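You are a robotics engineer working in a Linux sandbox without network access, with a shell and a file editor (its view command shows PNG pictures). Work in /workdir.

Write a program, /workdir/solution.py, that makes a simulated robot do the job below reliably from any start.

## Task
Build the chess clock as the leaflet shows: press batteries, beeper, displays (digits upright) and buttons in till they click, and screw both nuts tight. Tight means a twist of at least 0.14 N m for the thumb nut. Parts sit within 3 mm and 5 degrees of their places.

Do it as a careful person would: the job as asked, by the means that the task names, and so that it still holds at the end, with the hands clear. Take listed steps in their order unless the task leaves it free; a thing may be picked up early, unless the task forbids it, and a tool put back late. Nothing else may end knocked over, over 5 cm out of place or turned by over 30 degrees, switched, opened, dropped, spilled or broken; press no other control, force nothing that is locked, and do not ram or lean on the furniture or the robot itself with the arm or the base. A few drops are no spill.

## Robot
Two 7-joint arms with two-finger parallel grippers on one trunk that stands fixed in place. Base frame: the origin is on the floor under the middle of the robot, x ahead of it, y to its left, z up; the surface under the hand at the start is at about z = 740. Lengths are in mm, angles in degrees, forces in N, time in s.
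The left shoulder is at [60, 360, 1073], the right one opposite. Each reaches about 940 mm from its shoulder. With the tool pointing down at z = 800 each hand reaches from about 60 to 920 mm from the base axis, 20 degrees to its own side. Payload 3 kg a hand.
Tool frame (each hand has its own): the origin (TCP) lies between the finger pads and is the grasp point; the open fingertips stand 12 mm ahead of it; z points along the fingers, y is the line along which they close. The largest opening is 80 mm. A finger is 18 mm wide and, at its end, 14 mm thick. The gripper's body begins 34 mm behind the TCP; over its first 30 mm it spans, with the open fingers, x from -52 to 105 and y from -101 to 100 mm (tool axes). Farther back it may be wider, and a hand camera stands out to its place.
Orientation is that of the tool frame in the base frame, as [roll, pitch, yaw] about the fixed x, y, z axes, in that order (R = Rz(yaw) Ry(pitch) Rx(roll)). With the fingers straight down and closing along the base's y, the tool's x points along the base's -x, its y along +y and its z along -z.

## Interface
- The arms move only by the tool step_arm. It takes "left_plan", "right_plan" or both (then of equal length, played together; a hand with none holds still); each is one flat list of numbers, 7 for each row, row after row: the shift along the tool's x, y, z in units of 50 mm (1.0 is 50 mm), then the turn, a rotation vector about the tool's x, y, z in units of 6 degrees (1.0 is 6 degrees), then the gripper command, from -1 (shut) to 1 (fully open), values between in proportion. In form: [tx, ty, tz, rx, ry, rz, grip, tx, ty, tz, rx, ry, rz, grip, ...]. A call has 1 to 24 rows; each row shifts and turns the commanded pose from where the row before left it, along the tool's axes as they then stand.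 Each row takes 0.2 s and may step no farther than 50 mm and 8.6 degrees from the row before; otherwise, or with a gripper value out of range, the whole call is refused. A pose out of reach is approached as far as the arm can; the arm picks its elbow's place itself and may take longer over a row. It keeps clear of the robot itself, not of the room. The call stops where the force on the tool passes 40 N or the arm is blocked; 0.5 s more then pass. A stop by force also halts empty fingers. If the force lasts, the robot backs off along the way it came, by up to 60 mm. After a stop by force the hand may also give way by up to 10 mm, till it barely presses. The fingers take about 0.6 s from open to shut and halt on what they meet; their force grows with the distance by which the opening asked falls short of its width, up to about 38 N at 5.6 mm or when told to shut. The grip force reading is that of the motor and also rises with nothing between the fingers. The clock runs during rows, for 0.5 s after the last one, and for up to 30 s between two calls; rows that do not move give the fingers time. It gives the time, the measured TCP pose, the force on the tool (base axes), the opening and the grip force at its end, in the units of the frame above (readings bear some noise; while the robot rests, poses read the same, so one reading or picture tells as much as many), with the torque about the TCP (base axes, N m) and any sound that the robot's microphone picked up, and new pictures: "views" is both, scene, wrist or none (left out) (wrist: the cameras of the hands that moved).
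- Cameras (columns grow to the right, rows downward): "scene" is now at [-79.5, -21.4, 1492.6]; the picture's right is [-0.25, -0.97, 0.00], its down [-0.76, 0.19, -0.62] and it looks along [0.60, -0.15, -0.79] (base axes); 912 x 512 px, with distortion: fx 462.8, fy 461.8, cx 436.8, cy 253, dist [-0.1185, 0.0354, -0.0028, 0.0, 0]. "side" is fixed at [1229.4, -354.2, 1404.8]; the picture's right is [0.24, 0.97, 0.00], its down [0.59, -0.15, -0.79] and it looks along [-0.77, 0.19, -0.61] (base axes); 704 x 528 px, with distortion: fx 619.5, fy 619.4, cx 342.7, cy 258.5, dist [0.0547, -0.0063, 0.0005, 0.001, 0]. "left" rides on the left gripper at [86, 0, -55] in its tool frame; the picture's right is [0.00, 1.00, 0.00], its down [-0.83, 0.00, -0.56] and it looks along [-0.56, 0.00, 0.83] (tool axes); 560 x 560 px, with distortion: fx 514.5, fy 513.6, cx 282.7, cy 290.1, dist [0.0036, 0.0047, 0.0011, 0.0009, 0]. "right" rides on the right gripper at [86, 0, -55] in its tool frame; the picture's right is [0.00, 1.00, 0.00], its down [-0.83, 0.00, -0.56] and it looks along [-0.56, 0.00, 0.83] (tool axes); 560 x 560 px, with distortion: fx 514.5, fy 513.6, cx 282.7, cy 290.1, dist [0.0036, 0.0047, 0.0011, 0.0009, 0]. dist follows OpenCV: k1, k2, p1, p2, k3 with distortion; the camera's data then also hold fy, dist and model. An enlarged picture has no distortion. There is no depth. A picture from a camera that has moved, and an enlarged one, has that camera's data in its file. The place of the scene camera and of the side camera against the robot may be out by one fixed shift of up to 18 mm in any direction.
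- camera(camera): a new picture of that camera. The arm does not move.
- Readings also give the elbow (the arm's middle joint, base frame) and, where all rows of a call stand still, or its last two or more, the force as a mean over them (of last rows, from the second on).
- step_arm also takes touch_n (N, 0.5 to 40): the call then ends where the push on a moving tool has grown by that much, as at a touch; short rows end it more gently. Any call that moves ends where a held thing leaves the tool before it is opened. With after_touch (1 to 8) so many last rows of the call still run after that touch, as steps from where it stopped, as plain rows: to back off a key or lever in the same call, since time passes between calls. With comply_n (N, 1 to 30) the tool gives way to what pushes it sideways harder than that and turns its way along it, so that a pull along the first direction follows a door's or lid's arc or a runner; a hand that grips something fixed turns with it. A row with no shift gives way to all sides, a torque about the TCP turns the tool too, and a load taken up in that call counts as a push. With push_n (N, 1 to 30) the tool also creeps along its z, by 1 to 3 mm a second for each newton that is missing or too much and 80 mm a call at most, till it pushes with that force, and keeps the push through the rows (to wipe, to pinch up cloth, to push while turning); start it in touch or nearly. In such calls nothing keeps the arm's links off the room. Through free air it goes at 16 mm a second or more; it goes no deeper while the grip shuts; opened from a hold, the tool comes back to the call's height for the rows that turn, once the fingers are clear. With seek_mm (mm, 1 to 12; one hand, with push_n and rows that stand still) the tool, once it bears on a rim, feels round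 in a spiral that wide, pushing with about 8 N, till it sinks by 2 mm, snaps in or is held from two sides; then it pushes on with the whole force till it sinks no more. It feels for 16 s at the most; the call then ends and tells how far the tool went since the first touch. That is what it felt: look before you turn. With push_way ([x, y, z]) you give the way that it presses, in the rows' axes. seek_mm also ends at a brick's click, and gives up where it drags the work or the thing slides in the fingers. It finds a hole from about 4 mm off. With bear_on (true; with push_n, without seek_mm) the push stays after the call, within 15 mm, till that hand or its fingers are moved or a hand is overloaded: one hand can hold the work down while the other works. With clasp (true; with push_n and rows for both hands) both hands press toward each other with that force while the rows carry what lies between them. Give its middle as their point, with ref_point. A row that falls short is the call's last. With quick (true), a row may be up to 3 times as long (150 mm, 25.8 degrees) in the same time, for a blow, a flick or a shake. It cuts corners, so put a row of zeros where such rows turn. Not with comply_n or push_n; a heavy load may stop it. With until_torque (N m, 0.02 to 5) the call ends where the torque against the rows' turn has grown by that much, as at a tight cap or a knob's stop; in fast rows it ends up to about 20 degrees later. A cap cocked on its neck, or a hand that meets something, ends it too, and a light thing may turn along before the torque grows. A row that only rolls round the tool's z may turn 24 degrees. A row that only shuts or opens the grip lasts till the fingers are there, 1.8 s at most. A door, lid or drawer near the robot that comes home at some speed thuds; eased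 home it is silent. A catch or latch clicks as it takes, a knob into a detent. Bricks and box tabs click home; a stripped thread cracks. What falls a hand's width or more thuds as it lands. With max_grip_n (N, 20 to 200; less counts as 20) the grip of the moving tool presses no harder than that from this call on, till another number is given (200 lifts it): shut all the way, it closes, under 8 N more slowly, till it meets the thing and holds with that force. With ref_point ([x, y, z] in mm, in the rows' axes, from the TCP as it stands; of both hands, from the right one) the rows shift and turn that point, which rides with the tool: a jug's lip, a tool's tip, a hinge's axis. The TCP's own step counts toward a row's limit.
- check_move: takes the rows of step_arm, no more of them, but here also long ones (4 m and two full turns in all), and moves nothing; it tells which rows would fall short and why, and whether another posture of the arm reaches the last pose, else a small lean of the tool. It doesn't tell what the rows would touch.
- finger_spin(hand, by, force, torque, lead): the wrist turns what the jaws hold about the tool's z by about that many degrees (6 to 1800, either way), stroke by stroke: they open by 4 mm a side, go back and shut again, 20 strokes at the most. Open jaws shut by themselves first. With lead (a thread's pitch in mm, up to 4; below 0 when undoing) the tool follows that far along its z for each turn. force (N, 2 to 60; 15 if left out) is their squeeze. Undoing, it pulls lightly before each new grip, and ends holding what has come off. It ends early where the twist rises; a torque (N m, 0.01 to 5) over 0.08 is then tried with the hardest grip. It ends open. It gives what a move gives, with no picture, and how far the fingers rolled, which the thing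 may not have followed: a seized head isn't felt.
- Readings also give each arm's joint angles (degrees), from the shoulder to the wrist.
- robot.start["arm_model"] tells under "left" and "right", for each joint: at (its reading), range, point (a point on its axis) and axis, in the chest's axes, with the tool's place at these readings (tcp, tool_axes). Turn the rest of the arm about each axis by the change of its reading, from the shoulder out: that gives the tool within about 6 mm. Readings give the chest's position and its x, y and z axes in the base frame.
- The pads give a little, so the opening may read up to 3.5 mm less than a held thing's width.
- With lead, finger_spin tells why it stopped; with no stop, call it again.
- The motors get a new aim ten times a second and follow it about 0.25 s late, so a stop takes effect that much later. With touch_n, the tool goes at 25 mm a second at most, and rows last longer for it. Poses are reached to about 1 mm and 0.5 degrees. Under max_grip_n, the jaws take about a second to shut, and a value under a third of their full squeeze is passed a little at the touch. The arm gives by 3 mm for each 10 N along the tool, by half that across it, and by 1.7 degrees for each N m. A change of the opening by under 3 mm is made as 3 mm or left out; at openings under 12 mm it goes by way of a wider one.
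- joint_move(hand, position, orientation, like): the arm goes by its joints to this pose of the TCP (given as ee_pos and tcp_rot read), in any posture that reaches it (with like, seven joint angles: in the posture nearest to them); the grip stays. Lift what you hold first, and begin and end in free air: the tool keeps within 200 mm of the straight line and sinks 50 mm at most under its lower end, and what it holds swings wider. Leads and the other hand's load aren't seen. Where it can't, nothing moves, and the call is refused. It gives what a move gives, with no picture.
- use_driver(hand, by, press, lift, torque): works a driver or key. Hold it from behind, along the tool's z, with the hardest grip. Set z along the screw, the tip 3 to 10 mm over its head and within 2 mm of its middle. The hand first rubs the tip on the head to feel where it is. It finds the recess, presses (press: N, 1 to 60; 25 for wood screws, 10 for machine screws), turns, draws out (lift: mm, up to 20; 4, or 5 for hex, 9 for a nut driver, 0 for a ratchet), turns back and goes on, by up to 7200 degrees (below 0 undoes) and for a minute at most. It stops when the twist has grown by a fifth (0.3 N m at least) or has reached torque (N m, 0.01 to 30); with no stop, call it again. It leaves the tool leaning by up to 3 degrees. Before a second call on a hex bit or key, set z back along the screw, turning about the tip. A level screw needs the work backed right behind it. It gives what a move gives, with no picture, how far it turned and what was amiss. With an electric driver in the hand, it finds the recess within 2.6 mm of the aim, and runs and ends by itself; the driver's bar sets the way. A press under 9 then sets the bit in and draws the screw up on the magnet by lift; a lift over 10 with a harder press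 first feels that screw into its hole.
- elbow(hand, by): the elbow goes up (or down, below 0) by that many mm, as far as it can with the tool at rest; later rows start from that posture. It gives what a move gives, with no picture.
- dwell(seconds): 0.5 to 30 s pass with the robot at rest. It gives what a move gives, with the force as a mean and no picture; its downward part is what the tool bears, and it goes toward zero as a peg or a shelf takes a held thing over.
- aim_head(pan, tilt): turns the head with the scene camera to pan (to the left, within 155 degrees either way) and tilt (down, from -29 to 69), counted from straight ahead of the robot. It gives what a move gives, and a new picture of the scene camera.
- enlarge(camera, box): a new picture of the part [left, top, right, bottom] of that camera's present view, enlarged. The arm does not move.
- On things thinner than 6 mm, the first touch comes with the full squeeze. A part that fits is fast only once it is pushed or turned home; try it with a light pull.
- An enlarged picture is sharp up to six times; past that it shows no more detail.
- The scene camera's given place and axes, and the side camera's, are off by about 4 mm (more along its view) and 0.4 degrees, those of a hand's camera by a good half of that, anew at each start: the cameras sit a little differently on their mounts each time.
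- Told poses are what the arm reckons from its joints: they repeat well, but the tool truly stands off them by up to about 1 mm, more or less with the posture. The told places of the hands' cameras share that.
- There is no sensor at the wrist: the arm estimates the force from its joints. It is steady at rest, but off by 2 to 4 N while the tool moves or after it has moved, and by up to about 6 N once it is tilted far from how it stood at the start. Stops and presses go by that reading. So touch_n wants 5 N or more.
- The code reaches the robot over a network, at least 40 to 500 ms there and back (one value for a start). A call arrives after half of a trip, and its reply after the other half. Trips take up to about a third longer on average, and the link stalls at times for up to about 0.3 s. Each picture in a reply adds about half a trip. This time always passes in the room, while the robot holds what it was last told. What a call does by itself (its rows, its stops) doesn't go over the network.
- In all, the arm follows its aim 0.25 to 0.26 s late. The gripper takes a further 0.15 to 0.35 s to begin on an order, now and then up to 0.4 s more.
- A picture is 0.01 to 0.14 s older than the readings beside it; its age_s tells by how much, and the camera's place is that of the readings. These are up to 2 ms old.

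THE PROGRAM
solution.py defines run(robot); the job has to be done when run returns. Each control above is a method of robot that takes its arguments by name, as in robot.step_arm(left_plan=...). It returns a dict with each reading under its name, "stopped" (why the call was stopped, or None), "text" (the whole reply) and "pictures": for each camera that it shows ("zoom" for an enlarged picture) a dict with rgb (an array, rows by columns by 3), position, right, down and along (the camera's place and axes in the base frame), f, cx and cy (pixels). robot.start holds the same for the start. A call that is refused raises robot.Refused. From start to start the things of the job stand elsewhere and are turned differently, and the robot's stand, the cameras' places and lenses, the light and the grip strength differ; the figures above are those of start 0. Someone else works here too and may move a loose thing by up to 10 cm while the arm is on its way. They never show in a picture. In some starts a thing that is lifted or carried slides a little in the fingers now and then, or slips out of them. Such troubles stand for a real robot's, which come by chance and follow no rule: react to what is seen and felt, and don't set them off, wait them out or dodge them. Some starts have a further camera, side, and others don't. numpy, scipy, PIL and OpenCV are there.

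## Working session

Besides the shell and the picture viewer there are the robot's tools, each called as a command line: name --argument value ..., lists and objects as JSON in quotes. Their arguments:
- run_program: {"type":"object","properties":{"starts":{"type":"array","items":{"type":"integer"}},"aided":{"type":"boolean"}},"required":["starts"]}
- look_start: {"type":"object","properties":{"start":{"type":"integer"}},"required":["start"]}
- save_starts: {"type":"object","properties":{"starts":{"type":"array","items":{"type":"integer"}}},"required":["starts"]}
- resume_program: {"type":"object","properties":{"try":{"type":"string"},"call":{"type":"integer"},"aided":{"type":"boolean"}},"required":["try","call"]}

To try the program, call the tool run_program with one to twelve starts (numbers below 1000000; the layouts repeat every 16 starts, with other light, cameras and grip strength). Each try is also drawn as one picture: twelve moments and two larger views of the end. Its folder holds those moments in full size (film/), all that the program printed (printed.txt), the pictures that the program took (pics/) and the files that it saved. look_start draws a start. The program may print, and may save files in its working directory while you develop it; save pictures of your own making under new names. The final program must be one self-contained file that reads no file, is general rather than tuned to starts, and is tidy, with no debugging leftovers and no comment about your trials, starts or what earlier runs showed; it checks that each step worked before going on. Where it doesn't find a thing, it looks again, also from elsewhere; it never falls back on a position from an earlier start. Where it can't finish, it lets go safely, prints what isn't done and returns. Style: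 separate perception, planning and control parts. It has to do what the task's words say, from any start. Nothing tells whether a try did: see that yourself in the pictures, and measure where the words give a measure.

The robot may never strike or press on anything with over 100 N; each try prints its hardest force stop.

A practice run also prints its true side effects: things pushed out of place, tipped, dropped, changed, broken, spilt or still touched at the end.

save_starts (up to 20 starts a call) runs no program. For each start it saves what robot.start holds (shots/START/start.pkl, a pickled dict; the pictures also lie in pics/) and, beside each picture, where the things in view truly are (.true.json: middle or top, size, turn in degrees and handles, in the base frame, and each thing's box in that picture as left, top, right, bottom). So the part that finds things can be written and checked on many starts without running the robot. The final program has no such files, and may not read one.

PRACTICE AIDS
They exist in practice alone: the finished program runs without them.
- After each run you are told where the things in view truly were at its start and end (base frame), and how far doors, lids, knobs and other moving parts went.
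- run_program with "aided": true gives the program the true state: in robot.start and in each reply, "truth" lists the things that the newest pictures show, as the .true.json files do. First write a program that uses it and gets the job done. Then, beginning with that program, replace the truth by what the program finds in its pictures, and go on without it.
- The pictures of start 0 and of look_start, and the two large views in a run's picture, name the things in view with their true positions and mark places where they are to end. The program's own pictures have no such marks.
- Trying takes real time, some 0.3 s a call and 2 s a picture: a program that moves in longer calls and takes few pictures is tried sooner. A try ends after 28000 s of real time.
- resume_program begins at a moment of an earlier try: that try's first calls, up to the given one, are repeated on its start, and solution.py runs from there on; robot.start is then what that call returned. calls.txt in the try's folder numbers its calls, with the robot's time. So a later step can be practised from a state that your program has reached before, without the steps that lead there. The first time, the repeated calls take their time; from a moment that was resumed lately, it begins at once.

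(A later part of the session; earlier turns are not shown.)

run_program --starts '[16,18,19,21,23,24,25,26,27,28,29,30]' --aided true

```text
start 16: the program ran to its end; ended at 163 s after 95 calls; force stops 0; side effects: none; picture: runs/010_start16/film.png
truly, at the start (base frame, mm): clock case middle [690.0, -85.0, 764.0], turned 90.0 degrees; circuit board middle [441.0, 133.0, 755.0], turned 103.0 degrees; rocker bar middle [522.0, -280.0, 760.0], turned -90.0 degrees; clock cover middle [676.0, -288.0, 754.0], turned -74.0 degrees; white plunger middle [454.0, -529.0, 758.0], turned -108.0 degrees; black plunger middle [568.0, -211.0, 758.0], turned 171.0 degrees; battery middle [553.0, -32.0, 747.0], turned 137.0 degrees; battery middle [554.0, -147.0, 747.0], turned -3.0 degrees; beeper middle [495.0, -6.0, 747.0], turned 149.0 degrees; clock display middle [470.0, 251.0, 757.0], turned 166.0 degrees; clock display middle [586.0, 266.0, 758.0], turned 41.0 degrees; push button middle [511.0, -112.0, 746.0], turned -17.0 degrees; push button middle [397.0, -384.0, 746.0], turned -87.0 degrees; push button middle [443.0, -345.0, 754.0], turned -89.0 degrees; push button middle [613.0, -414.0, 746.0], turned 67.0 degrees; thumb nut middle [419.0, -121.0, 747.0], turned 83.0 degrees
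truly, at the end (base frame, mm): clock case middle [690.0, -85.0, 764.0], turned 90.0 degrees; circuit board middle [441.0, 133.0, 755.0], turned 103.0 degrees; rocker bar middle [522.0, -280.0, 760.0], turned -90.0 degrees; clock cover middle [676.0, -288.0, 754.0], turned -74.0 degrees; white plunger middle [454.0, -529.0, 758.0], turned -108.0 degrees; black plunger middle [568.0, -211.0, 758.0], turned 171.0 degrees; battery middle [553.0, -32.0, 747.0], turned 137.0 degrees; battery middle [554.0, -147.0, 747.0], turned -3.0 degrees; beeper middle [495.0, -6.0, 747.0], turned 149.0 degrees; clock display middle [470.0, 251.0, 757.0], turned 166.0 degrees; clock display middle [586.0, 266.0, 758.0], turned 41.0 degrees; push button middle [511.0, -112.0, 746.0], turned -17.0 degrees; push button middle [397.0, -384.0, 746.0], turned -87.0 degrees; push button middle [443.0, -345.0, 754.0], turned -89.0 degrees; push button middle [613.0, -414.0, 746.0], turned 67.0 degrees; thumb nut middle [419.0, -121.0, 747.0], turned 83.0 degrees
no top {'name': 'clock case', 'centre': [690.0, -85.0, 764.0], 'size': [170.0, 100.0, 49.0], 'yaw': 90.0, 'tilt': 0, 'foot_top_z': [740.0, 789.0]}

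start 18: the program ran to its end; ended at 115 s after 61 calls; force stops 0; side effects: none; picture: runs/010_start18/film.png
truly, at the start (base frame, mm): clock case middle [790.0, -53.0, 764.0], turned -90.0 degrees; circuit board middle [846.0, 225.0, 753.0], turned -174.0 degrees; rocker bar middle [672.0, -280.0, 760.0], turned -90.0 degrees; clock cover middle [838.0, -382.0, 754.0], turned 37.0 degrees; white plunger middle [604.0, -532.0, 758.0], turned -100.0 degrees; black plunger middle [836.0, -245.0, 758.0], turned -58.0 degrees; battery middle [677.0, 29.0, 747.0], turned -177.0 degrees; battery middle [562.0, 32.0, 747.0], turned 160.0 degrees; beeper middle [697.0, -18.0, 747.0], turned -23.0 degrees; clock display middle [583.0, -85.0, 747.0], turned 78.0 degrees; clock display middle [694.0, -152.0, 747.0], turned 40.0 degrees; push button middle [532.0, -428.0, 746.0], turned 120.0 degrees; push button middle [616.0, -161.0, 746.0], turned -18.0 degrees; push button middle [627.0, -238.0, 754.0], turned -147.0 degrees; push button middle [754.0, -220.0, 746.0], turned 133.0 degrees; thumb nut middle [645.0, -36.0, 747.0], turned 122.0 degrees
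truly, at the end (base frame, mm): clock case middle [790.0, -53.0, 764.0], turned -90.0 degrees; circuit board middle [846.0, 225.0, 753.0], turned -174.0 degrees; rocker bar middle [672.0, -280.0, 760.0], turned -90.0 degrees; clock cover middle [838.0, -382.0, 754.0], turned 37.0 degrees; white plunger middle [604.0, -532.0, 758.0], turned -100.0 degrees; black plunger middle [836.0, -245.0, 758.0], turned -58.0 degrees; battery middle [677.0, 29.0, 747.0], turned -177.0 degrees; battery middle [562.0, 32.0, 747.0], turned 160.0 degrees; beeper middle [697.0, -18.0, 747.0], turned -23.0 degrees; clock display middle [583.0, -85.0, 747.0], turned 78.0 degrees; clock display middle [694.0, -152.0, 747.0], turned 40.0 degrees; push button middle [532.0, -428.0, 746.0], turned 120.0 degrees; push button middle [616.0, -161.0, 746.0], turned -18.0 degrees; push button middle [627.0, -238.0, 754.0], turned -147.0 degrees; push button middle [754.0, -220.0, 746.0], turned 133.0 degrees; thumb nut middle [645.0, -36.0, 747.0], turned 122.0 degrees
no top {'name': 'battery', 'centre': [677.0, 29.0, 747.0], 'size': [50.0, 14.0, 15.0], 'yaw': -177.0, 'tilt': 0, 'foot_top_z': [740.0, 754.0]}
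no top {'name': 'circuit board', 'centre': [846.0, 225.0, 753.0], 'size': [160.0, 60.0, 14.0], 'yaw': -174.0, 'tilt': 4, 'foot_top_z': [740.0, 766.0]}
reposture [ 10.1 -24.4 -31.4 151.9 -16.   50.2  -8.6] [-20. -21.  -1. 152.  -0.  49. -20.]
no top {'name': 'clock cover', 'centre': [838.0, -382.0, 754.0], 'size': [170.0, 100.0, 28.0], 'yaw': 37.0, 'tilt': 0, 'foot_top_z': [740.0, 768.0]}
no top {'name': 'black plunger', 'centre': [836.0, -245.0, 758.0], 'size': [22.0, 22.0, 37.0], 'yaw': -58.0, 'tilt': 0, 'foot_top_z': [740.0, 777.0]}
no top {'name': 'push button', 'centre': [754.0, -220.0, 746.0], 'size': [13.0, 13.0, 22.0], 'yaw': 133.0, 'tilt': 90, 'foot_top_z': [740.0, 753.0]}
no top {'name': 'clock case', 'centre': [790.0, -53.0, 764.0], 'size': [170.0, 100.0, 49.0], 'yaw': -90.0, 'tilt': 0, 'foot_top_z': [740.0, 789.0]}
reposture [  5.   43.1  26.5  98.6 -25.4  44.4 -52. ] [ 28.  39.   1.  99.  -1.  41. -66.]
no top {'name': 'beeper', 'centre': [697.0, -18.0, 747.0], 'size': [16.0, 16.0, 15.0], 'yaw': -23.0, 'tilt': 0, 'foot_top_z': [740.0, 755.0]}

start 19: the program ran to its end; ended at 123 s after 73 calls; force stops 0; side effects: none; picture: runs/010_start19/film.png
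truly, at the start (base frame, mm): clock case middle [746.0, -32.0, 764.0], turned -89.0 degrees; circuit board middle [648.0, 426.0, 756.0], turned -82.0 degrees; rocker bar middle [622.0, -180.0, 760.0], turned -90.0 degrees; clock cover middle [752.0, -234.0, 754.0], turned 108.0 degrees; white plunger middle [476.0, -236.0, 758.0], turned 15.0 degrees; black plunger middle [648.0, -370.0, 766.0], turned -95.0 degrees; battery middle [563.0, 125.0, 747.0], turned -77.0 degrees; battery middle [667.0, 108.0, 747.0], turned -19.0 degrees; beeper middle [506.0, -59.0, 747.0], turned -112.0 degrees; clock display middle [509.0, 386.0, 755.0], turned -18.0 degrees; clock display middle [729.0, 222.0, 752.0], turned 147.0 degrees; push button middle [728.0, 112.0, 746.0], turned 170.0 degrees; push button middle [588.0, 20.0, 746.0], turned -116.0 degrees; push button middle [484.0, 75.0, 746.0], turned 125.0 degrees; push button middle [835.0, -85.0, 746.0], turned -35.0 degrees; thumb nut middle [586.0, -22.0, 747.0], turned 154.0 degrees
truly, at the end (base frame, mm): clock case middle [746.0, -32.0, 764.0], turned -89.0 degrees; circuit board middle [648.0, 426.0, 756.0], turned -82.0 degrees; rocker bar middle [622.0, -180.0, 760.0], turned -90.0 degrees; clock cover middle [752.0, -234.0, 754.0], turned 108.0 degrees; white plunger middle [476.0, -236.0, 758.0], turned 15.0 degrees; black plunger middle [648.0, -370.0, 766.0], turned -95.0 degrees; battery middle [563.0, 125.0, 747.0], turned -77.0 degrees; battery middle [667.0, 108.0, 747.0], turned -19.0 degrees; beeper middle [506.0, -59.0, 747.0], turned -112.0 degrees; clock display middle [509.0, 386.0, 755.0], turned -18.0 degrees; clock display middle [729.0, 222.0, 752.0], turned 147.0 degrees; push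 button middle [728.0, 112.0, 746.0], turned 170.0 degrees; push button middle [588.0, 20.0, 746.0], turned -116.0 degrees; push button middle [484.0, 75.0, 746.0], turned 125.0 degrees; push button middle [835.0, -85.0, 746.0], turned -35.0 degrees; thumb nut middle [586.0, -22.0, 747.0], turned 154.0 degrees
no top {'name': 'push button', 'centre': [728.0, 112.0, 746.0], 'size': [13.0, 13.0, 22.0], 'yaw': 170.0, 'tilt': 90, 'foot_top_z': [740.0, 753.0]}
no top {'name': 'clock display', 'centre': [729.0, 222.0, 752.0], 'size': [58.0, 24.0, 14.0], 'yaw': 147.0, 'tilt': 10, 'foot_top_z': [740.0, 765.0]}
no top {'name': 'clock cover', 'centre': [752.0, -234.0, 754.0], 'size': [170.0, 100.0, 28.0], 'yaw': 108.0, 'tilt': 0, 'foot_top_z': [740.0, 768.0]}
no top {'name': 'push button', 'centre': [835.0, -85.0, 746.0], 'size': [13.0, 13.0, 22.0], 'yaw': -35.0, 'tilt': 90, 'foot_top_z': [740.0, 753.0]}
no top {'name': 'clock case', 'centre': [746.0, -32.0, 764.0], 'size': [170.0, 100.0, 49.0], 'yaw': -89.0, 'tilt': 0, 'foot_top_z': [740.0, 789.0]}

start 21: the program crashed; ended at 13 s after 12 calls; force stops 0; side effects: none; picture: runs/010_start21/film.png
truly, at the start (base frame, mm): clock case middle [587.0, -93.0, 764.0], turned -87.0 degrees; circuit board middle [750.0, 259.0, 759.0], turned 14.0 degrees; rocker bar middle [572.0, -280.0, 760.0], turned -90.0 degrees; clock cover middle [726.0, -316.0, 754.0], turned -77.0 degrees; white plunger middle [601.0, -447.0, 766.0], turned -140.0 degrees; black plunger middle [651.0, -442.0, 758.0], turned 37.0 degrees; battery middle [465.0, 281.0, 747.0], turned 39.0 degrees; battery middle [554.0, 40.0, 747.0], turned 11.0 degrees; beeper middle [500.0, -156.0, 747.0], turned 67.0 degrees; clock display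 middle [510.0, 114.0, 751.0], turned -50.0 degrees; clock display middle [608.0, 121.0, 755.0], turned -19.0 degrees; push button middle [630.0, -331.0, 746.0], turned -166.0 degrees; push button middle [713.0, -53.0, 746.0], turned 108.0 degrees; push button middle [690.0, -147.0, 746.0], turned 5.0 degrees; push button middle [560.0, -534.0, 746.0], turned 48.0 degrees; thumb nut middle [444.0, -299.0, 747.0], turned 174.0 degrees
truly, at the end (base frame, mm): clock case middle [587.0, -93.0, 764.0], turned -87.0 degrees; circuit board middle [750.0, 259.0, 759.0], turned 14.0 degrees; rocker bar middle [572.0, -280.0, 760.0], turned -90.0 degrees; clock cover middle [726.0, -316.0, 754.0], turned -77.0 degrees; white plunger middle [601.0, -447.0, 766.0], turned -140.0 degrees; black plunger middle [651.0, -442.0, 758.0], turned 37.0 degrees; battery middle [465.0, 281.0, 747.0], turned 39.0 degrees; battery middle [554.0, 40.0, 747.0], turned 11.0 degrees; beeper middle [500.0, -156.0, 747.0], turned 67.0 degrees; clock display middle [510.0, 114.0, 751.0], turned -50.0 degrees; clock display middle [608.0, 121.0, 755.0], turned -19.0 degrees; push button middle [630.0, -331.0, 746.0], turned -166.0 degrees; push button middle [713.0, -53.0, 746.0], turned 108.0 degrees; push button middle [690.0, -147.0, 746.0], turned 5.0 degrees; push button middle [560.0, -534.0, 746.0], turned 48.0 degrees; thumb nut middle [444.0, -299.0, 747.0], turned 174.0 degrees
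Traceback (most recent call last):
  File "solution.py", line 639, in run
    travel(a,U); a.photograph()
    ~~~~~~^^^^^
  File "solution.py", line 624, in travel
    a.move(*P,Pose(p1,T.R),T)
    ~~~~~~^^^^^^^^^^^^^^^^^^^
  File "solution.py", line 565, in move
    raise Setback(f"the {self.name} arm fell short of its aim")
<run_path>.Setback: the left arm fell short of its aim

start 23: the program ran to its end; ended at 98 s after 65 calls; force stops 0; side effects: none; picture: runs/010_start23/film.png
truly, at the start (base frame, mm): clock case middle [725.0, 7.0, 764.0], turned -90.0 degrees; circuit board middle [738.0, 197.0, 763.0], turned -67.0 degrees; rocker bar middle [672.0, -180.0, 760.0], turned -90.0 degrees; clock cover middle [877.0, -284.0, 754.0], turned -22.0 degrees; white plunger middle [813.0, -111.0, 758.0], turned 172.0 degrees; black plunger middle [857.0, -135.0, 758.0], turned 147.0 degrees; battery middle [586.0, 403.0, 747.0], turned -18.0 degrees; battery middle [594.0, 241.0, 755.0], turned 49.0 degrees; beeper middle [630.0, -11.0, 747.0], turned -134.0 degrees; clock display middle [839.0, 238.0, 747.0], turned -75.0 degrees; clock display middle [534.0, 194.0, 747.0], turned -105.0 degrees; push button middle [825.0, -49.0, 746.0], turned 12.0 degrees; push button middle [616.0, -62.0, 746.0], turned -1.0 degrees; push button middle [574.0, 5.0, 746.0], turned -136.0 degrees; push button middle [622.0, 31.0, 746.0], turned 13.0 degrees; thumb nut middle [628.0, -312.0, 755.0], turned -54.0 degrees
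truly, at the end (base frame, mm): clock case middle [725.0, 7.0, 764.0], turned -90.0 degrees; circuit board middle [738.0, 197.0, 763.0], turned -67.0 degrees; rocker bar middle [672.0, -180.0, 760.0], turned -90.0 degrees; clock cover middle [877.0, -284.0, 754.0], turned -22.0 degrees; white plunger middle [813.0, -111.0, 758.0], turned 172.0 degrees; black plunger middle [857.0, -135.0, 758.0], turned 147.0 degrees; battery middle [586.0, 403.0, 747.0], turned -18.0 degrees; battery middle [594.0, 241.0, 755.0], turned 49.0 degrees; beeper middle [630.0, -11.0, 747.0], turned -134.0 degrees; clock display middle [839.0, 238.0, 747.0], turned -75.0 degrees; clock display middle [534.0, 194.0, 747.0], turned -105.0 degrees; push button middle [825.0, -49.0, 746.0], turned 12.0 degrees; push button middle [616.0, -62.0, 746.0], turned -1.0 degrees; push button middle [574.0, 5.0, 746.0], turned -136.0 degrees; push button middle [622.0, 31.0, 746.0], turned 13.0 degrees; thumb nut middle [628.0, -312.0, 755.0], turned -54.0 degrees
no top {'name': 'clock case', 'centre': [725.0, 7.0, 764.0], 'size': [170.0, 100.0, 49.0], 'yaw': -90.0, 'tilt': 0, 'foot_top_z': [740.0, 789.0]}
no top {'name': 'circuit board', 'centre': [738.0, 197.0, 763.0], 'size': [160.0, 60.0, 14.0], 'yaw': -67.0, 'tilt': 6, 'foot_top_z': [748.0, 778.0]}
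no top {'name': 'clock display', 'centre': [839.0, 238.0, 747.0], 'size': [58.0, 24.0, 14.0], 'yaw': -75.0, 'tilt': 0, 'foot_top_z': [740.0, 754.0]}
no top {'name': 'clock cover', 'centre': [877.0, -284.0, 754.0], 'size': [170.0, 100.0, 28.0], 'yaw': -22.0, 'tilt': 0, 'foot_top_z': [740.0, 768.0]}
no top {'name': 'black plunger', 'centre': [857.0, -135.0, 758.0], 'size': [22.0, 22.0, 37.0], 'yaw': 147.0, 'tilt': 0, 'foot_top_z': [740.0, 777.0]}
no top {'name': 'white plunger', 'centre': [813.0, -111.0, 758.0], 'size': [22.0, 22.0, 37.0], 'yaw': 172.0, 'tilt': 0, 'foot_top_z': [740.0, 777.0]}
no top {'name': 'push button', 'centre': [825.0, -49.0, 746.0], 'size': [13.0, 13.0, 22.0], 'yaw': 12.0, 'tilt': 90, 'foot_top_z': [740.0, 753.0]}

start 24: the program ran to its end; ended at 97 s after 59 calls; force stops 0; side effects: none; picture: runs/010_start24/film.png
truly, at the start (base frame, mm): clock case middle [801.0, 42.0, 764.0], turned -89.0 degrees; circuit board middle [609.0, 403.0, 757.0], turned 166.0 degrees; rocker bar middle [682.0, -83.0, 760.0], turned -91.0 degrees; clock cover middle [817.0, -204.0, 754.0], turned -110.0 degrees; white plunger middle [628.0, -160.0, 766.0], turned 104.0 degrees; black plunger middle [658.0, 151.0, 758.0], turned -2.0 degrees; battery middle [869.0, 219.0, 747.0], turned -107.0 degrees; battery middle [524.0, 189.0, 747.0], turned 102.0 degrees; beeper middle [712.0, 117.0, 747.0], turned -83.0 degrees; clock display middle [577.0, 43.0, 747.0], turned 19.0 degrees; clock display middle [588.0, 237.0, 754.0], turned -131.0 degrees; push button middle [650.0, -18.0, 754.0], turned -142.0 degrees; push button middle [677.0, 44.0, 746.0], turned -42.0 degrees; push button middle [683.0, -356.0, 746.0], turned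 -103.0 degrees; push button middle [653.0, -267.0, 754.0], turned 164.0 degrees; thumb nut middle [623.0, -317.0, 747.0], turned 123.0 degrees
truly, at the end (base frame, mm): clock case middle [801.0, 42.0, 764.0], turned -89.0 degrees; circuit board middle [609.0, 403.0, 757.0], turned 166.0 degrees; rocker bar middle [682.0, -83.0, 760.0], turned -91.0 degrees; clock cover middle [817.0, -204.0, 754.0], turned -110.0 degrees; white plunger middle [628.0, -160.0, 766.0], turned 104.0 degrees; black plunger middle [658.0, 151.0, 758.0], turned -2.0 degrees; battery middle [869.0, 219.0, 747.0], turned -107.0 degrees; battery middle [524.0, 189.0, 747.0], turned 102.0 degrees; beeper middle [712.0, 117.0, 747.0], turned -83.0 degrees; clock display middle [577.0, 43.0, 747.0], turned 19.0 degrees; clock display middle [588.0, 237.0, 754.0], turned -131.0 degrees; push button middle [650.0, -18.0, 754.0], turned -142.0 degrees; push button middle [677.0, 44.0, 746.0], turned -42.0 degrees; push button middle [683.0, -356.0, 746.0], turned -103.0 degrees; push button middle [653.0, -267.0, 754.0], turned 164.0 degrees; thumb nut middle [623.0, -317.0, 747.0], turned 123.0 degrees
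no top {'name': 'clock case', 'centre': [801.0, 42.0, 764.0], 'size': [170.0, 100.0, 49.0], 'yaw': -89.0, 'tilt': 0, 'foot_top_z': [740.0, 789.0]}
no top {'name': 'push button', 'centre': [677.0, 44.0, 746.0], 'size': [13.0, 13.0, 22.0], 'yaw': -42.0, 'tilt': 90, 'foot_top_z': [740.0, 753.0]}
no top {'name': 'beeper', 'centre': [712.0, 117.0, 747.0], 'size': [16.0, 16.0, 15.0], 'yaw': -83.0, 'tilt': 0, 'foot_top_z': [740.0, 755.0]}
no top {'name': 'battery', 'centre': [869.0, 219.0, 747.0], 'size': [50.0, 14.0, 15.0], 'yaw': -107.0, 'tilt': 0, 'foot_top_z': [740.0, 754.0]}
no top {'name': 'clock cover', 'centre': [817.0, -204.0, 754.0], 'size': [170.0, 100.0, 28.0], 'yaw': -110.0, 'tilt': 0, 'foot_top_z': [740.0, 768.0]}
no top {'name': 'rocker bar', 'centre': [682.0, -83.0, 760.0], 'size': [120.0, 20.0, 10.0], 'yaw': -91.0, 'tilt': 0, 'foot_top_z': [755.0, 765.0]}
no top {'name': 'push button', 'centre': [650.0, -18.0, 754.0], 'size': [13.0, 13.0, 22.0], 'yaw': -142.0, 'tilt': 90, 'foot_top_z': [748.0, 761.0]}

start 25: the program ran to its end; ended at 132 s after 87 calls; force stops 0; side effects: none; picture: runs/010_start25/film.png
truly, at the start (base frame, mm): clock case middle [646.0, -56.0, 764.0], turned 89.0 degrees; circuit board middle [749.0, 128.0, 759.0], turned -23.0 degrees; rocker bar middle [642.0, -261.0, 760.0], turned -90.0 degrees; clock cover middle [750.0, -310.0, 754.0], turned -90.0 degrees; white plunger middle [569.0, -382.0, 766.0], turned -79.0 degrees; black plunger middle [615.0, -516.0, 758.0], turned 81.0 degrees; battery middle [496.0, 169.0, 747.0], turned 101.0 degrees; battery middle [755.0, -137.0, 747.0], turned 99.0 degrees; beeper middle [501.0, -44.0, 747.0], turned -109.0 degrees; clock display middle [519.0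, 284.0, 747.0], turned -88.0 degrees; clock display middle [589.0, 141.0, 755.0], turned -18.0 degrees; push button middle [899.0, -318.0, 746.0], turned -73.0 degrees; push button middle [668.0, -510.0, 746.0], turned 61.0 degrees; push button middle [842.0, -156.0, 746.0], turned -16.0 degrees; push button middle [711.0, -184.0, 746.0], turned 79.0 degrees; thumb nut middle [516.0, -452.0, 750.0], turned 103.0 degrees
truly, at the end (base frame, mm): clock case middle [646.0, -56.0, 764.0], turned 89.0 degrees; circuit board middle [749.0, 128.0, 759.0], turned -23.0 degrees; rocker bar middle [642.0, -261.0, 760.0], turned -90.0 degrees; clock cover middle [750.0, -310.0, 754.0], turned -90.0 degrees; white plunger middle [569.0, -382.0, 766.0], turned -79.0 degrees; black plunger middle [615.0, -516.0, 758.0], turned 81.0 degrees; battery middle [496.0, 169.0, 747.0], turned 101.0 degrees; battery middle [755.0, -137.0, 747.0], turned 99.0 degrees; beeper middle [501.0, -44.0, 747.0], turned -109.0 degrees; clock display middle [519.0, 284.0, 747.0], turned -88.0 degrees; clock display middle [589.0, 141.0, 755.0], turned -18.0 degrees; push button middle [899.0, -318.0, 746.0], turned -73.0 degrees; push button middle [668.0, -510.0, 746.0], turned 61.0 degrees; push button middle [842.0, -156.0, 746.0], turned -16.0 degrees; push button middle [711.0, -184.0, 746.0], turned 79.0 degrees; thumb nut middle [516.0, -452.0, 750.0], turned 103.0 degrees
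no top {'name': 'circuit board', 'centre': [749.0, 128.0, 759.0], 'size': [160.0, 60.0, 14.0], 'yaw': -23.0, 'tilt': 13, 'foot_top_z': [740.0, 779.0]}
reposture [-1.000e-01  3.440e+01  2.690e+01  1.031e+02 -2.040e+01  4.740e+01
 -6.570e+01] [ 23.  31.   1. 104.  -1.  45. -78.]
reposture [ 22.9  32.6 -37.8 120.2  32.8  37.7  66.4] [-14.  26.  -1. 122.   1.  33.  88.]
no top {'name': 'push button', 'centre': [899.0, -318.0, 746.0], 'size': [13.0, 13.0, 22.0], 'yaw': -73.0, 'tilt': 90, 'foot_top_z': [740.0, 753.0]}
no top {'name': 'clock cover', 'centre': [750.0, -310.0, 754.0], 'size': [170.0, 100.0, 28.0], 'yaw': -90.0, 'tilt': 0, 'foot_top_z': [740.0, 768.0]}
reposture [-10.7  38.2  26.1  82.6 -11.7  90.3  12.2] [ 8. 36.  0. 82.  2. 90.  4.]
no top {'name': 'push button', 'centre': [842.0, -156.0, 746.0], 'size': [13.0, 13.0, 22.0], 'yaw': -16.0, 'tilt': 90, 'foot_top_z': [740.0, 753.0]}
no top {'name': 'battery', 'centre': [755.0, -137.0, 747.0], 'size': [50.0, 14.0, 15.0], 'yaw': 99.0, 'tilt': 0, 'foot_top_z': [740.0, 754.0]}
reposture [ 10.9 -24.6 -31.9 151.9 -16.8  50.5  -7.8] [-20. -21.  -1. 152.  -0.  49. -21.]

start 26: the program ran to its end; ended at 125 s after 81 calls; force stops 0; side effects: none; picture: runs/010_start26/film.png
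truly, at the start (base frame, mm): clock case middle [660.0, -30.0, 764.0], turned -90.0 degrees; circuit board middle [789.0, 167.0, 752.0], turned 78.0 degrees; rocker bar middle [609.0, -219.0, 760.0], turned -91.0 degrees; clock cover middle [802.0, -305.0, 754.0], turned -106.0 degrees; white plunger middle [569.0, -235.0, 766.0], turned -15.0 degrees; black plunger middle [618.0, -482.0, 758.0], turned -115.0 degrees; battery middle [613.0, 137.0, 754.0], turned -96.0 degrees; battery middle [653.0, 143.0, 755.0], turned 76.0 degrees; beeper middle [756.0, 344.0, 755.0], turned 22.0 degrees; clock display middle [509.0, 187.0, 747.0], turned -106.0 degrees; clock display middle [761.0, -64.0, 747.0], turned 167.0 degrees; push button middle [573.0, 97.0, 746.0], turned -101.0 degrees; push button middle [628.0, -324.0, 754.0], turned 89.0 degrees; push button middle [737.0, -168.0, 746.0], turned -58.0 degrees; push button middle [699.0, -149.0, 746.0], turned 120.0 degrees; thumb nut middle [561.0, -96.0, 747.0], turned -134.0 degrees
truly, at the end (base frame, mm): clock case middle [660.0, -30.0, 764.0], turned -90.0 degrees; circuit board middle [789.0, 167.0, 752.0], turned 78.0 degrees; rocker bar middle [609.0, -219.0, 760.0], turned -91.0 degrees; clock cover middle [802.0, -305.0, 754.0], turned -106.0 degrees; white plunger middle [569.0, -235.0, 766.0], turned -15.0 degrees; black plunger middle [618.0, -482.0, 758.0], turned -115.0 degrees; battery middle [613.0, 137.0, 754.0], turned -96.0 degrees; battery middle [653.0, 143.0, 755.0], turned 76.0 degrees; beeper middle [756.0, 344.0, 755.0], turned 22.0 degrees; clock display middle [509.0, 187.0, 747.0], turned -106.0 degrees; clock display middle [761.0, -64.0, 747.0], turned 167.0 degrees; push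 button middle [573.0, 97.0, 746.0], turned -101.0 degrees; push button middle [628.0, -324.0, 754.0], turned 89.0 degrees; push button middle [737.0, -168.0, 746.0], turned -58.0 degrees; push button middle [699.0, -149.0, 746.0], turned 120.0 degrees; thumb nut middle [561.0, -96.0, 747.0], turned -134.0 degrees
no top {'name': 'circuit board', 'centre': [789.0, 167.0, 752.0], 'size': [160.0, 60.0, 14.0], 'yaw': 78.0, 'tilt': 8, 'foot_top_z': [740.0, 764.0]}
no top {'name': 'beeper', 'centre': [756.0, 344.0, 755.0], 'size': [16.0, 16.0, 15.0], 'yaw': 22.0, 'tilt': 0, 'foot_top_z': [748.0, 763.0]}
reposture [  2.4  38.6  27.2  96.2 -21.6  50.8 -65.6] [ 25.  35.   1.  97.  -1.  48. -78.]
reposture [ 13.4  27.3 -25.  122.9  20.5  33.7  -7.6] [-12.  25.  -0. 124.   0.  32.   6.]
no top {'name': 'clock cover', 'centre': [802.0, -305.0, 754.0], 'size': [170.0, 100.0, 28.0], 'yaw': -106.0, 'tilt': 0, 'foot_top_z': [740.0, 768.0]}
no top {'name': 'push button', 'centre': [737.0, -168.0, 746.0], 'size': [13.0, 13.0, 22.0], 'yaw': -58.0, 'tilt': 90, 'foot_top_z': [740.0, 753.0]}
no top {'name': 'clock display', 'centre': [761.0, -64.0, 747.0], 'size': [58.0, 24.0, 14.0], 'yaw': 167.0, 'tilt': 0, 'foot_top_z': [740.0, 754.0]}
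no top {'name': 'clock case', 'centre': [660.0, -30.0, 764.0], 'size': [170.0, 100.0, 49.0], 'yaw': -90.0, 'tilt': 0, 'foot_top_z': [740.0, 789.0]}

start 27: the program ran to its end; ended at 169 s after 98 calls; force stops 0; side effects: none; picture: runs/010_start27/film.png
truly, at the start (base frame, mm): clock case middle [553.0, -17.0, 764.0], turned 177.0 degrees; circuit board middle [728.0, 108.0, 747.0], turned -110.0 degrees; rocker bar middle [572.0, -180.0, 760.0], turned -90.0 degrees; clock cover middle [705.0, -201.0, 754.0], turned -95.0 degrees; white plunger middle [651.0, -331.0, 758.0], turned 138.0 degrees; black plunger middle [802.0, -254.0, 758.0], turned 166.0 degrees; battery middle [617.0, 401.0, 755.0], turned -25.0 degrees; battery middle [528.0, 307.0, 755.0], turned -14.0 degrees; beeper middle [597.0, 102.0, 747.0], turned -93.0 degrees; clock display middle [753.0, 279.0, 751.0], turned 139.0 degrees; clock display middle [519.0, 171.0, 752.0], turned -124.0 degrees; push button middle [529.0, 104.0, 746.0], turned -177.0 degrees; push button middle [440.0, -223.0, 746.0], turned 153.0 degrees; push button middle [533.0, -438.0, 746.0], turned 171.0 degrees; push button middle [436.0, -160.0, 746.0], turned -89.0 degrees; thumb nut middle [622.0, -334.0, 750.0], turned -91.0 degrees
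truly, at the end (base frame, mm): clock case middle [553.0, -17.0, 764.0], turned 177.0 degrees; circuit board middle [728.0, 108.0, 747.0], turned -110.0 degrees; rocker bar middle [572.0, -180.0, 760.0], turned -90.0 degrees; clock cover middle [705.0, -201.0, 754.0], turned -95.0 degrees; white plunger middle [651.0, -331.0, 758.0], turned 138.0 degrees; black plunger middle [802.0, -254.0, 758.0], turned 166.0 degrees; battery middle [617.0, 401.0, 755.0], turned -25.0 degrees; battery middle [528.0, 307.0, 755.0], turned -14.0 degrees; beeper middle [597.0, 102.0, 747.0], turned -93.0 degrees; clock display middle [753.0, 279.0, 751.0], turned 139.0 degrees; clock display middle [519.0, 171.0, 752.0], turned -124.0 degrees; push button middle [529.0, 104.0, 746.0], turned -177.0 degrees; push button middle [440.0, -223.0, 746.0], turned 153.0 degrees; push button middle [533.0, -438.0, 746.0], turned 171.0 degrees; push button middle [436.0, -160.0, 746.0], turned -89.0 degrees; thumb nut middle [622.0, -334.0, 750.0], turned -91.0 degrees
no top {'name': 'circuit board', 'centre': [728.0, 108.0, 747.0], 'size': [160.0, 60.0, 14.0], 'yaw': -110.0, 'tilt': 0, 'foot_top_z': [740.0, 753.0]}
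no top {'name': 'clock display', 'centre': [753.0, 279.0, 751.0], 'size': [58.0, 24.0, 14.0], 'yaw': 139.0, 'tilt': 8, 'foot_top_z': [740.0, 763.0]}
reposture [ 1.000e-01  2.630e+01  3.200e+01  1.176e+02 -2.100e+01  4.150e+01
 -6.470e+01] [ 30.  23.   1. 118.  -1.  39. -78.]
reposture [ 17.8  25.8 -28.1 113.3   9.3  72.1 -11.4] [ -8.  23.  -1. 114.  -2.  71.  -3.]
no top {'name': 'black plunger', 'centre': [802.0, -254.0, 758.0], 'size': [22.0, 22.0, 37.0], 'yaw': 166.0, 'tilt': 0, 'foot_top_z': [740.0, 777.0]}
reposture [  4.8  24.4  29.  120.8 -18.7  39.2 -15.6] [ 32.  21.   1. 122.  -1.  37. -28.]

start 28: the program ran to its end; ended at 124 s after 82 calls; force stops 0; side effects: none; picture: runs/010_start28/film.png
truly, at the start (base frame, mm): clock case middle [656.0, 73.0, 764.0], turned 1.0 degrees; circuit board middle [759.0, 212.0, 759.0], turned -141.0 degrees; rocker bar middle [622.0, -180.0, 760.0], turned -90.0 degrees; clock cover middle [774.0, -167.0, 754.0], turned -172.0 degrees; white plunger middle [734.0, -281.0, 758.0], turned 66.0 degrees; black plunger middle [552.0, -52.0, 758.0], turned -75.0 degrees; battery middle [494.0, 320.0, 747.0], turned 157.0 degrees; battery middle [697.0, -47.0, 747.0], turned -12.0 degrees; beeper middle [515.0, 97.0, 747.0], turned -55.0 degrees; clock display middle [502.0, 183.0, 747.0], turned 122.0 degrees; clock display middle [645.0, 402.0, 747.0], turned -94.0 degrees; push button middle [814.0, 73.0, 746.0], turned 152.0 degrees; push button middle [763.0, -25.0, 746.0], turned 102.0 degrees; push button middle [532.0, -175.0, 754.0], turned -97.0 degrees; push button middle [633.0, -466.0, 746.0], turned -150.0 degrees; thumb nut middle [526.0, -434.0, 747.0], turned 122.0 degrees
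truly, at the end (base frame, mm): clock case middle [656.0, 73.0, 764.0], turned 1.0 degrees; circuit board middle [759.0, 212.0, 759.0], turned -141.0 degrees; rocker bar middle [622.0, -180.0, 760.0], turned -90.0 degrees; clock cover middle [774.0, -167.0, 754.0], turned -172.0 degrees; white plunger middle [734.0, -281.0, 758.0], turned 66.0 degrees; black plunger middle [552.0, -52.0, 758.0], turned -75.0 degrees; battery middle [494.0, 320.0, 747.0], turned 157.0 degrees; battery middle [697.0, -47.0, 747.0], turned -12.0 degrees; beeper middle [515.0, 97.0, 747.0], turned -55.0 degrees; clock display middle [502.0, 183.0, 747.0], turned 122.0 degrees; clock display middle [645.0, 402.0, 747.0], turned -94.0 degrees; push button middle [814.0, 73.0, 746.0], turned 152.0 degrees; push button middle [763.0, -25.0, 746.0], turned 102.0 degrees; push button middle [532.0, -175.0, 754.0], turned -97.0 degrees; push button middle [633.0, -466.0, 746.0], turned -150.0 degrees; thumb nut middle [526.0, -434.0, 747.0], turned 122.0 degrees
no top {'name': 'push button', 'centre': [814.0, 73.0, 746.0], 'size': [13.0, 13.0, 22.0], 'yaw': 152.0, 'tilt': 90, 'foot_top_z': [740.0, 753.0]}
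no top {'name': 'circuit board', 'centre': [759.0, 212.0, 759.0], 'size': [160.0, 60.0, 14.0], 'yaw': -141.0, 'tilt': 14, 'foot_top_z': [740.0, 778.0]}
reposture [ 14.8 -25.1 -35.8 151.4 -18.5  51.1  -6.6] [-20. -21.  -1. 152.  -0.  49. -21.]
reposture [ 13.3  47.6  26.7  80.4 -23.4  57.4 -66. ] [ 32.  44.   1.  81.  -1.  55. -77.]
reposture [ 10.5  42.8 -26.2  85.3  13.6  83.8 -13.5] [-9. 40. -1. 85. -2. 83. -4.]
no top {'name': 'white plunger', 'centre': [734.0, -281.0, 758.0], 'size': [22.0, 22.0, 37.0], 'yaw': 66.0, 'tilt': 0, 'foot_top_z': [740.0, 777.0]}
no top {'name': 'clock cover', 'centre': [774.0, -167.0, 754.0], 'size': [170.0, 100.0, 28.0], 'yaw': -172.0, 'tilt': 0, 'foot_top_z': [740.0, 768.0]}
no top {'name': 'battery', 'centre': [697.0, -47.0, 747.0], 'size': [50.0, 14.0, 15.0], 'yaw': -12.0, 'tilt': 0, 'foot_top_z': [740.0, 754.0]}
no top {'name': 'push button', 'centre': [763.0, -25.0, 746.0], 'size': [13.0, 13.0, 22.0], 'yaw': 102.0, 'tilt': 90, 'foot_top_z': [740.0, 753.0]}

start 29: the program ran to its end; ended at 152 s after 97 calls; force stops 0; side effects: none; picture: runs/010_start29/film.png
truly, at the start (base frame, mm): clock case middle [633.0, 39.0, 764.0], turned -91.0 degrees; circuit board middle [671.0, 227.0, 762.0], turned 85.0 degrees; rocker bar middle [566.0, -158.0, 760.0], turned -88.0 degrees; clock cover middle [704.0, -198.0, 754.0], turned -97.0 degrees; white plunger middle [787.0, -369.0, 758.0], turned 93.0 degrees; black plunger middle [560.0, -394.0, 758.0], turned 17.0 degrees; battery middle [516.0, 447.0, 747.0], turned 17.0 degrees; battery middle [491.0, 196.0, 755.0], turned 162.0 degrees; beeper middle [434.0, 228.0, 747.0], turned 69.0 degrees; clock display middle [521.0, 64.0, 747.0], turned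 103.0 degrees; clock display middle [460.0, 106.0, 747.0], turned -90.0 degrees; push button middle [754.0, 78.0, 746.0], turned -82.0 degrees; push button middle [468.0, 17.0, 746.0], turned -54.0 degrees; push button middle [591.0, -249.0, 754.0], turned -102.0 degrees; push button middle [528.0, -124.0, 754.0], turned -60.0 degrees; thumb nut middle [425.0, -372.0, 747.0], turned -2.0 degrees
truly, at the end (base frame, mm): clock case middle [633.0, 39.0, 764.0], turned -91.0 degrees; circuit board middle [671.0, 227.0, 762.0], turned 85.0 degrees; rocker bar middle [566.0, -158.0, 760.0], turned -88.0 degrees; clock cover middle [704.0, -198.0, 754.0], turned -97.0 degrees; white plunger middle [787.0, -369.0, 758.0], turned 93.0 degrees; black plunger middle [560.0, -394.0, 758.0], turned 17.0 degrees; battery middle [516.0, 447.0, 747.0], turned 17.0 degrees; battery middle [491.0, 196.0, 755.0], turned 162.0 degrees; beeper middle [434.0, 228.0, 747.0], turned 69.0 degrees; clock display middle [521.0, 64.0, 747.0], turned 103.0 degrees; clock display middle [460.0, 106.0, 747.0], turned -90.0 degrees; push button middle [754.0, 78.0, 746.0], turned -82.0 degrees; push button middle [468.0, 17.0, 746.0], turned -54.0 degrees; push button middle [591.0, -249.0, 754.0], turned -102.0 degrees; push button middle [528.0, -124.0, 754.0], turned -60.0 degrees; thumb nut middle [425.0, -372.0, 747.0], turned -2.0 degrees
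no top {'name': 'push button', 'centre': [754.0, 78.0, 746.0], 'size': [13.0, 13.0, 22.0], 'yaw': -82.0, 'tilt': 90, 'foot_top_z': [740.0, 753.0]}
reposture [  8.   41.3  28.7  92.6 -23.6  52.4 -64.5] [ 31.  37.   1.  94.  -1.  49. -77.]
reposture [ 20.9  27.8 -26.9 107.8  10.5  75.6  -9.7] [ -3.  25.  -0. 108.  -1.  75.  -1.]
no top {'name': 'white plunger', 'centre': [787.0, -369.0, 758.0], 'size': [22.0, 22.0, 37.0], 'yaw': 93.0, 'tilt': 0, 'foot_top_z': [740.0, 777.0]}

start 30: the program ran to its end; ended at 146 s after 89 calls; force stops 0; side effects: none; picture: runs/010_start30/film.png
truly, at the start (base frame, mm): clock case middle [635.0, 66.0, 764.0], turned 11.0 degrees; circuit board middle [777.0, 283.0, 752.0], turned -90.0 degrees; rocker bar middle [622.0, -180.0, 760.0], turned -90.0 degrees; clock cover middle [850.0, -320.0, 754.0], turned -26.0 degrees; white plunger middle [522.0, -186.0, 766.0], turned -169.0 degrees; black plunger middle [523.0, -350.0, 766.0], turned 7.0 degrees; battery middle [497.0, 176.0, 747.0], turned -136.0 degrees; battery middle [609.0, 396.0, 755.0], turned 170.0 degrees; beeper middle [563.0, -51.0, 747.0], turned -42.0 degrees; clock display middle [498.0, 258.0, 747.0], turned -130.0 degrees; clock display middle [600.0, 222.0, 755.0], turned -6.0 degrees; push button middle [783.0, -87.0, 746.0], turned 10.0 degrees; push button middle [513.0, -17.0, 746.0], turned -111.0 degrees; push button middle [517.0, -64.0, 746.0], turned 178.0 degrees; push button middle [537.0, -112.0, 754.0], turned -69.0 degrees; thumb nut middle [775.0, -196.0, 747.0], turned -120.0 degrees
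truly, at the end (base frame, mm): clock case middle [635.0, 66.0, 764.0], turned 11.0 degrees; circuit board middle [777.0, 283.0, 752.0], turned -90.0 degrees; rocker bar middle [622.0, -180.0, 760.0], turned -90.0 degrees; clock cover middle [850.0, -320.0, 754.0], turned -26.0 degrees; white plunger middle [522.0, -186.0, 766.0], turned -169.0 degrees; black plunger middle [523.0, -350.0, 766.0], turned 7.0 degrees; battery middle [497.0, 176.0, 747.0], turned -136.0 degrees; battery middle [609.0, 396.0, 755.0], turned 170.0 degrees; beeper middle [563.0, -51.0, 747.0], turned -42.0 degrees; clock display middle [498.0, 258.0, 747.0], turned -130.0 degrees; clock display middle [600.0, 222.0, 755.0], turned -6.0 degrees; push button middle [783.0, -87.0, 746.0], turned 10.0 degrees; push button middle [513.0, -17.0, 746.0], turned -111.0 degrees; push button middle [517.0, -64.0, 746.0], turned 178.0 degrees; push button middle [537.0, -112.0, 754.0], turned -69.0 degrees; thumb nut middle [775.0, -196.0, 747.0], turned -120.0 degrees
no top {'name': 'circuit board', 'centre': [777.0, 283.0, 752.0], 'size': [160.0, 60.0, 14.0], 'yaw': -90.0, 'tilt': 10, 'foot_top_z': [740.0, 765.0]}
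reposture [ 12.6  43.5  26.3  87.6 -22.4  54.2 -65.7] [ 33.  40.   1.  88.  -1.  52. -77.]
reposture [ 25.5  20.6 -25.8 116.6   8.4  73.2  -5.9] [  1.  19.   0. 117.   0.  73.   0.]
no top {'name': 'clock cover', 'centre': [850.0, -320.0, 754.0], 'size': [170.0, 100.0, 28.0], 'yaw': -26.0, 'tilt': 0, 'foot_top_z': [740.0, 768.0]}
no top {'name': 'thumb nut', 'centre': [775.0, -196.0, 747.0], 'size': [20.0, 20.0, 14.0], 'yaw': -120.0, 'tilt': 0, 'foot_top_z': [740.0, 754.0]}
no top {'name': 'push button', 'centre': [783.0, -87.0, 746.0], 'size': [13.0, 13.0, 22.0], 'yaw': 10.0, 'tilt': 90, 'foot_top_z': [740.0, 753.0]}
```

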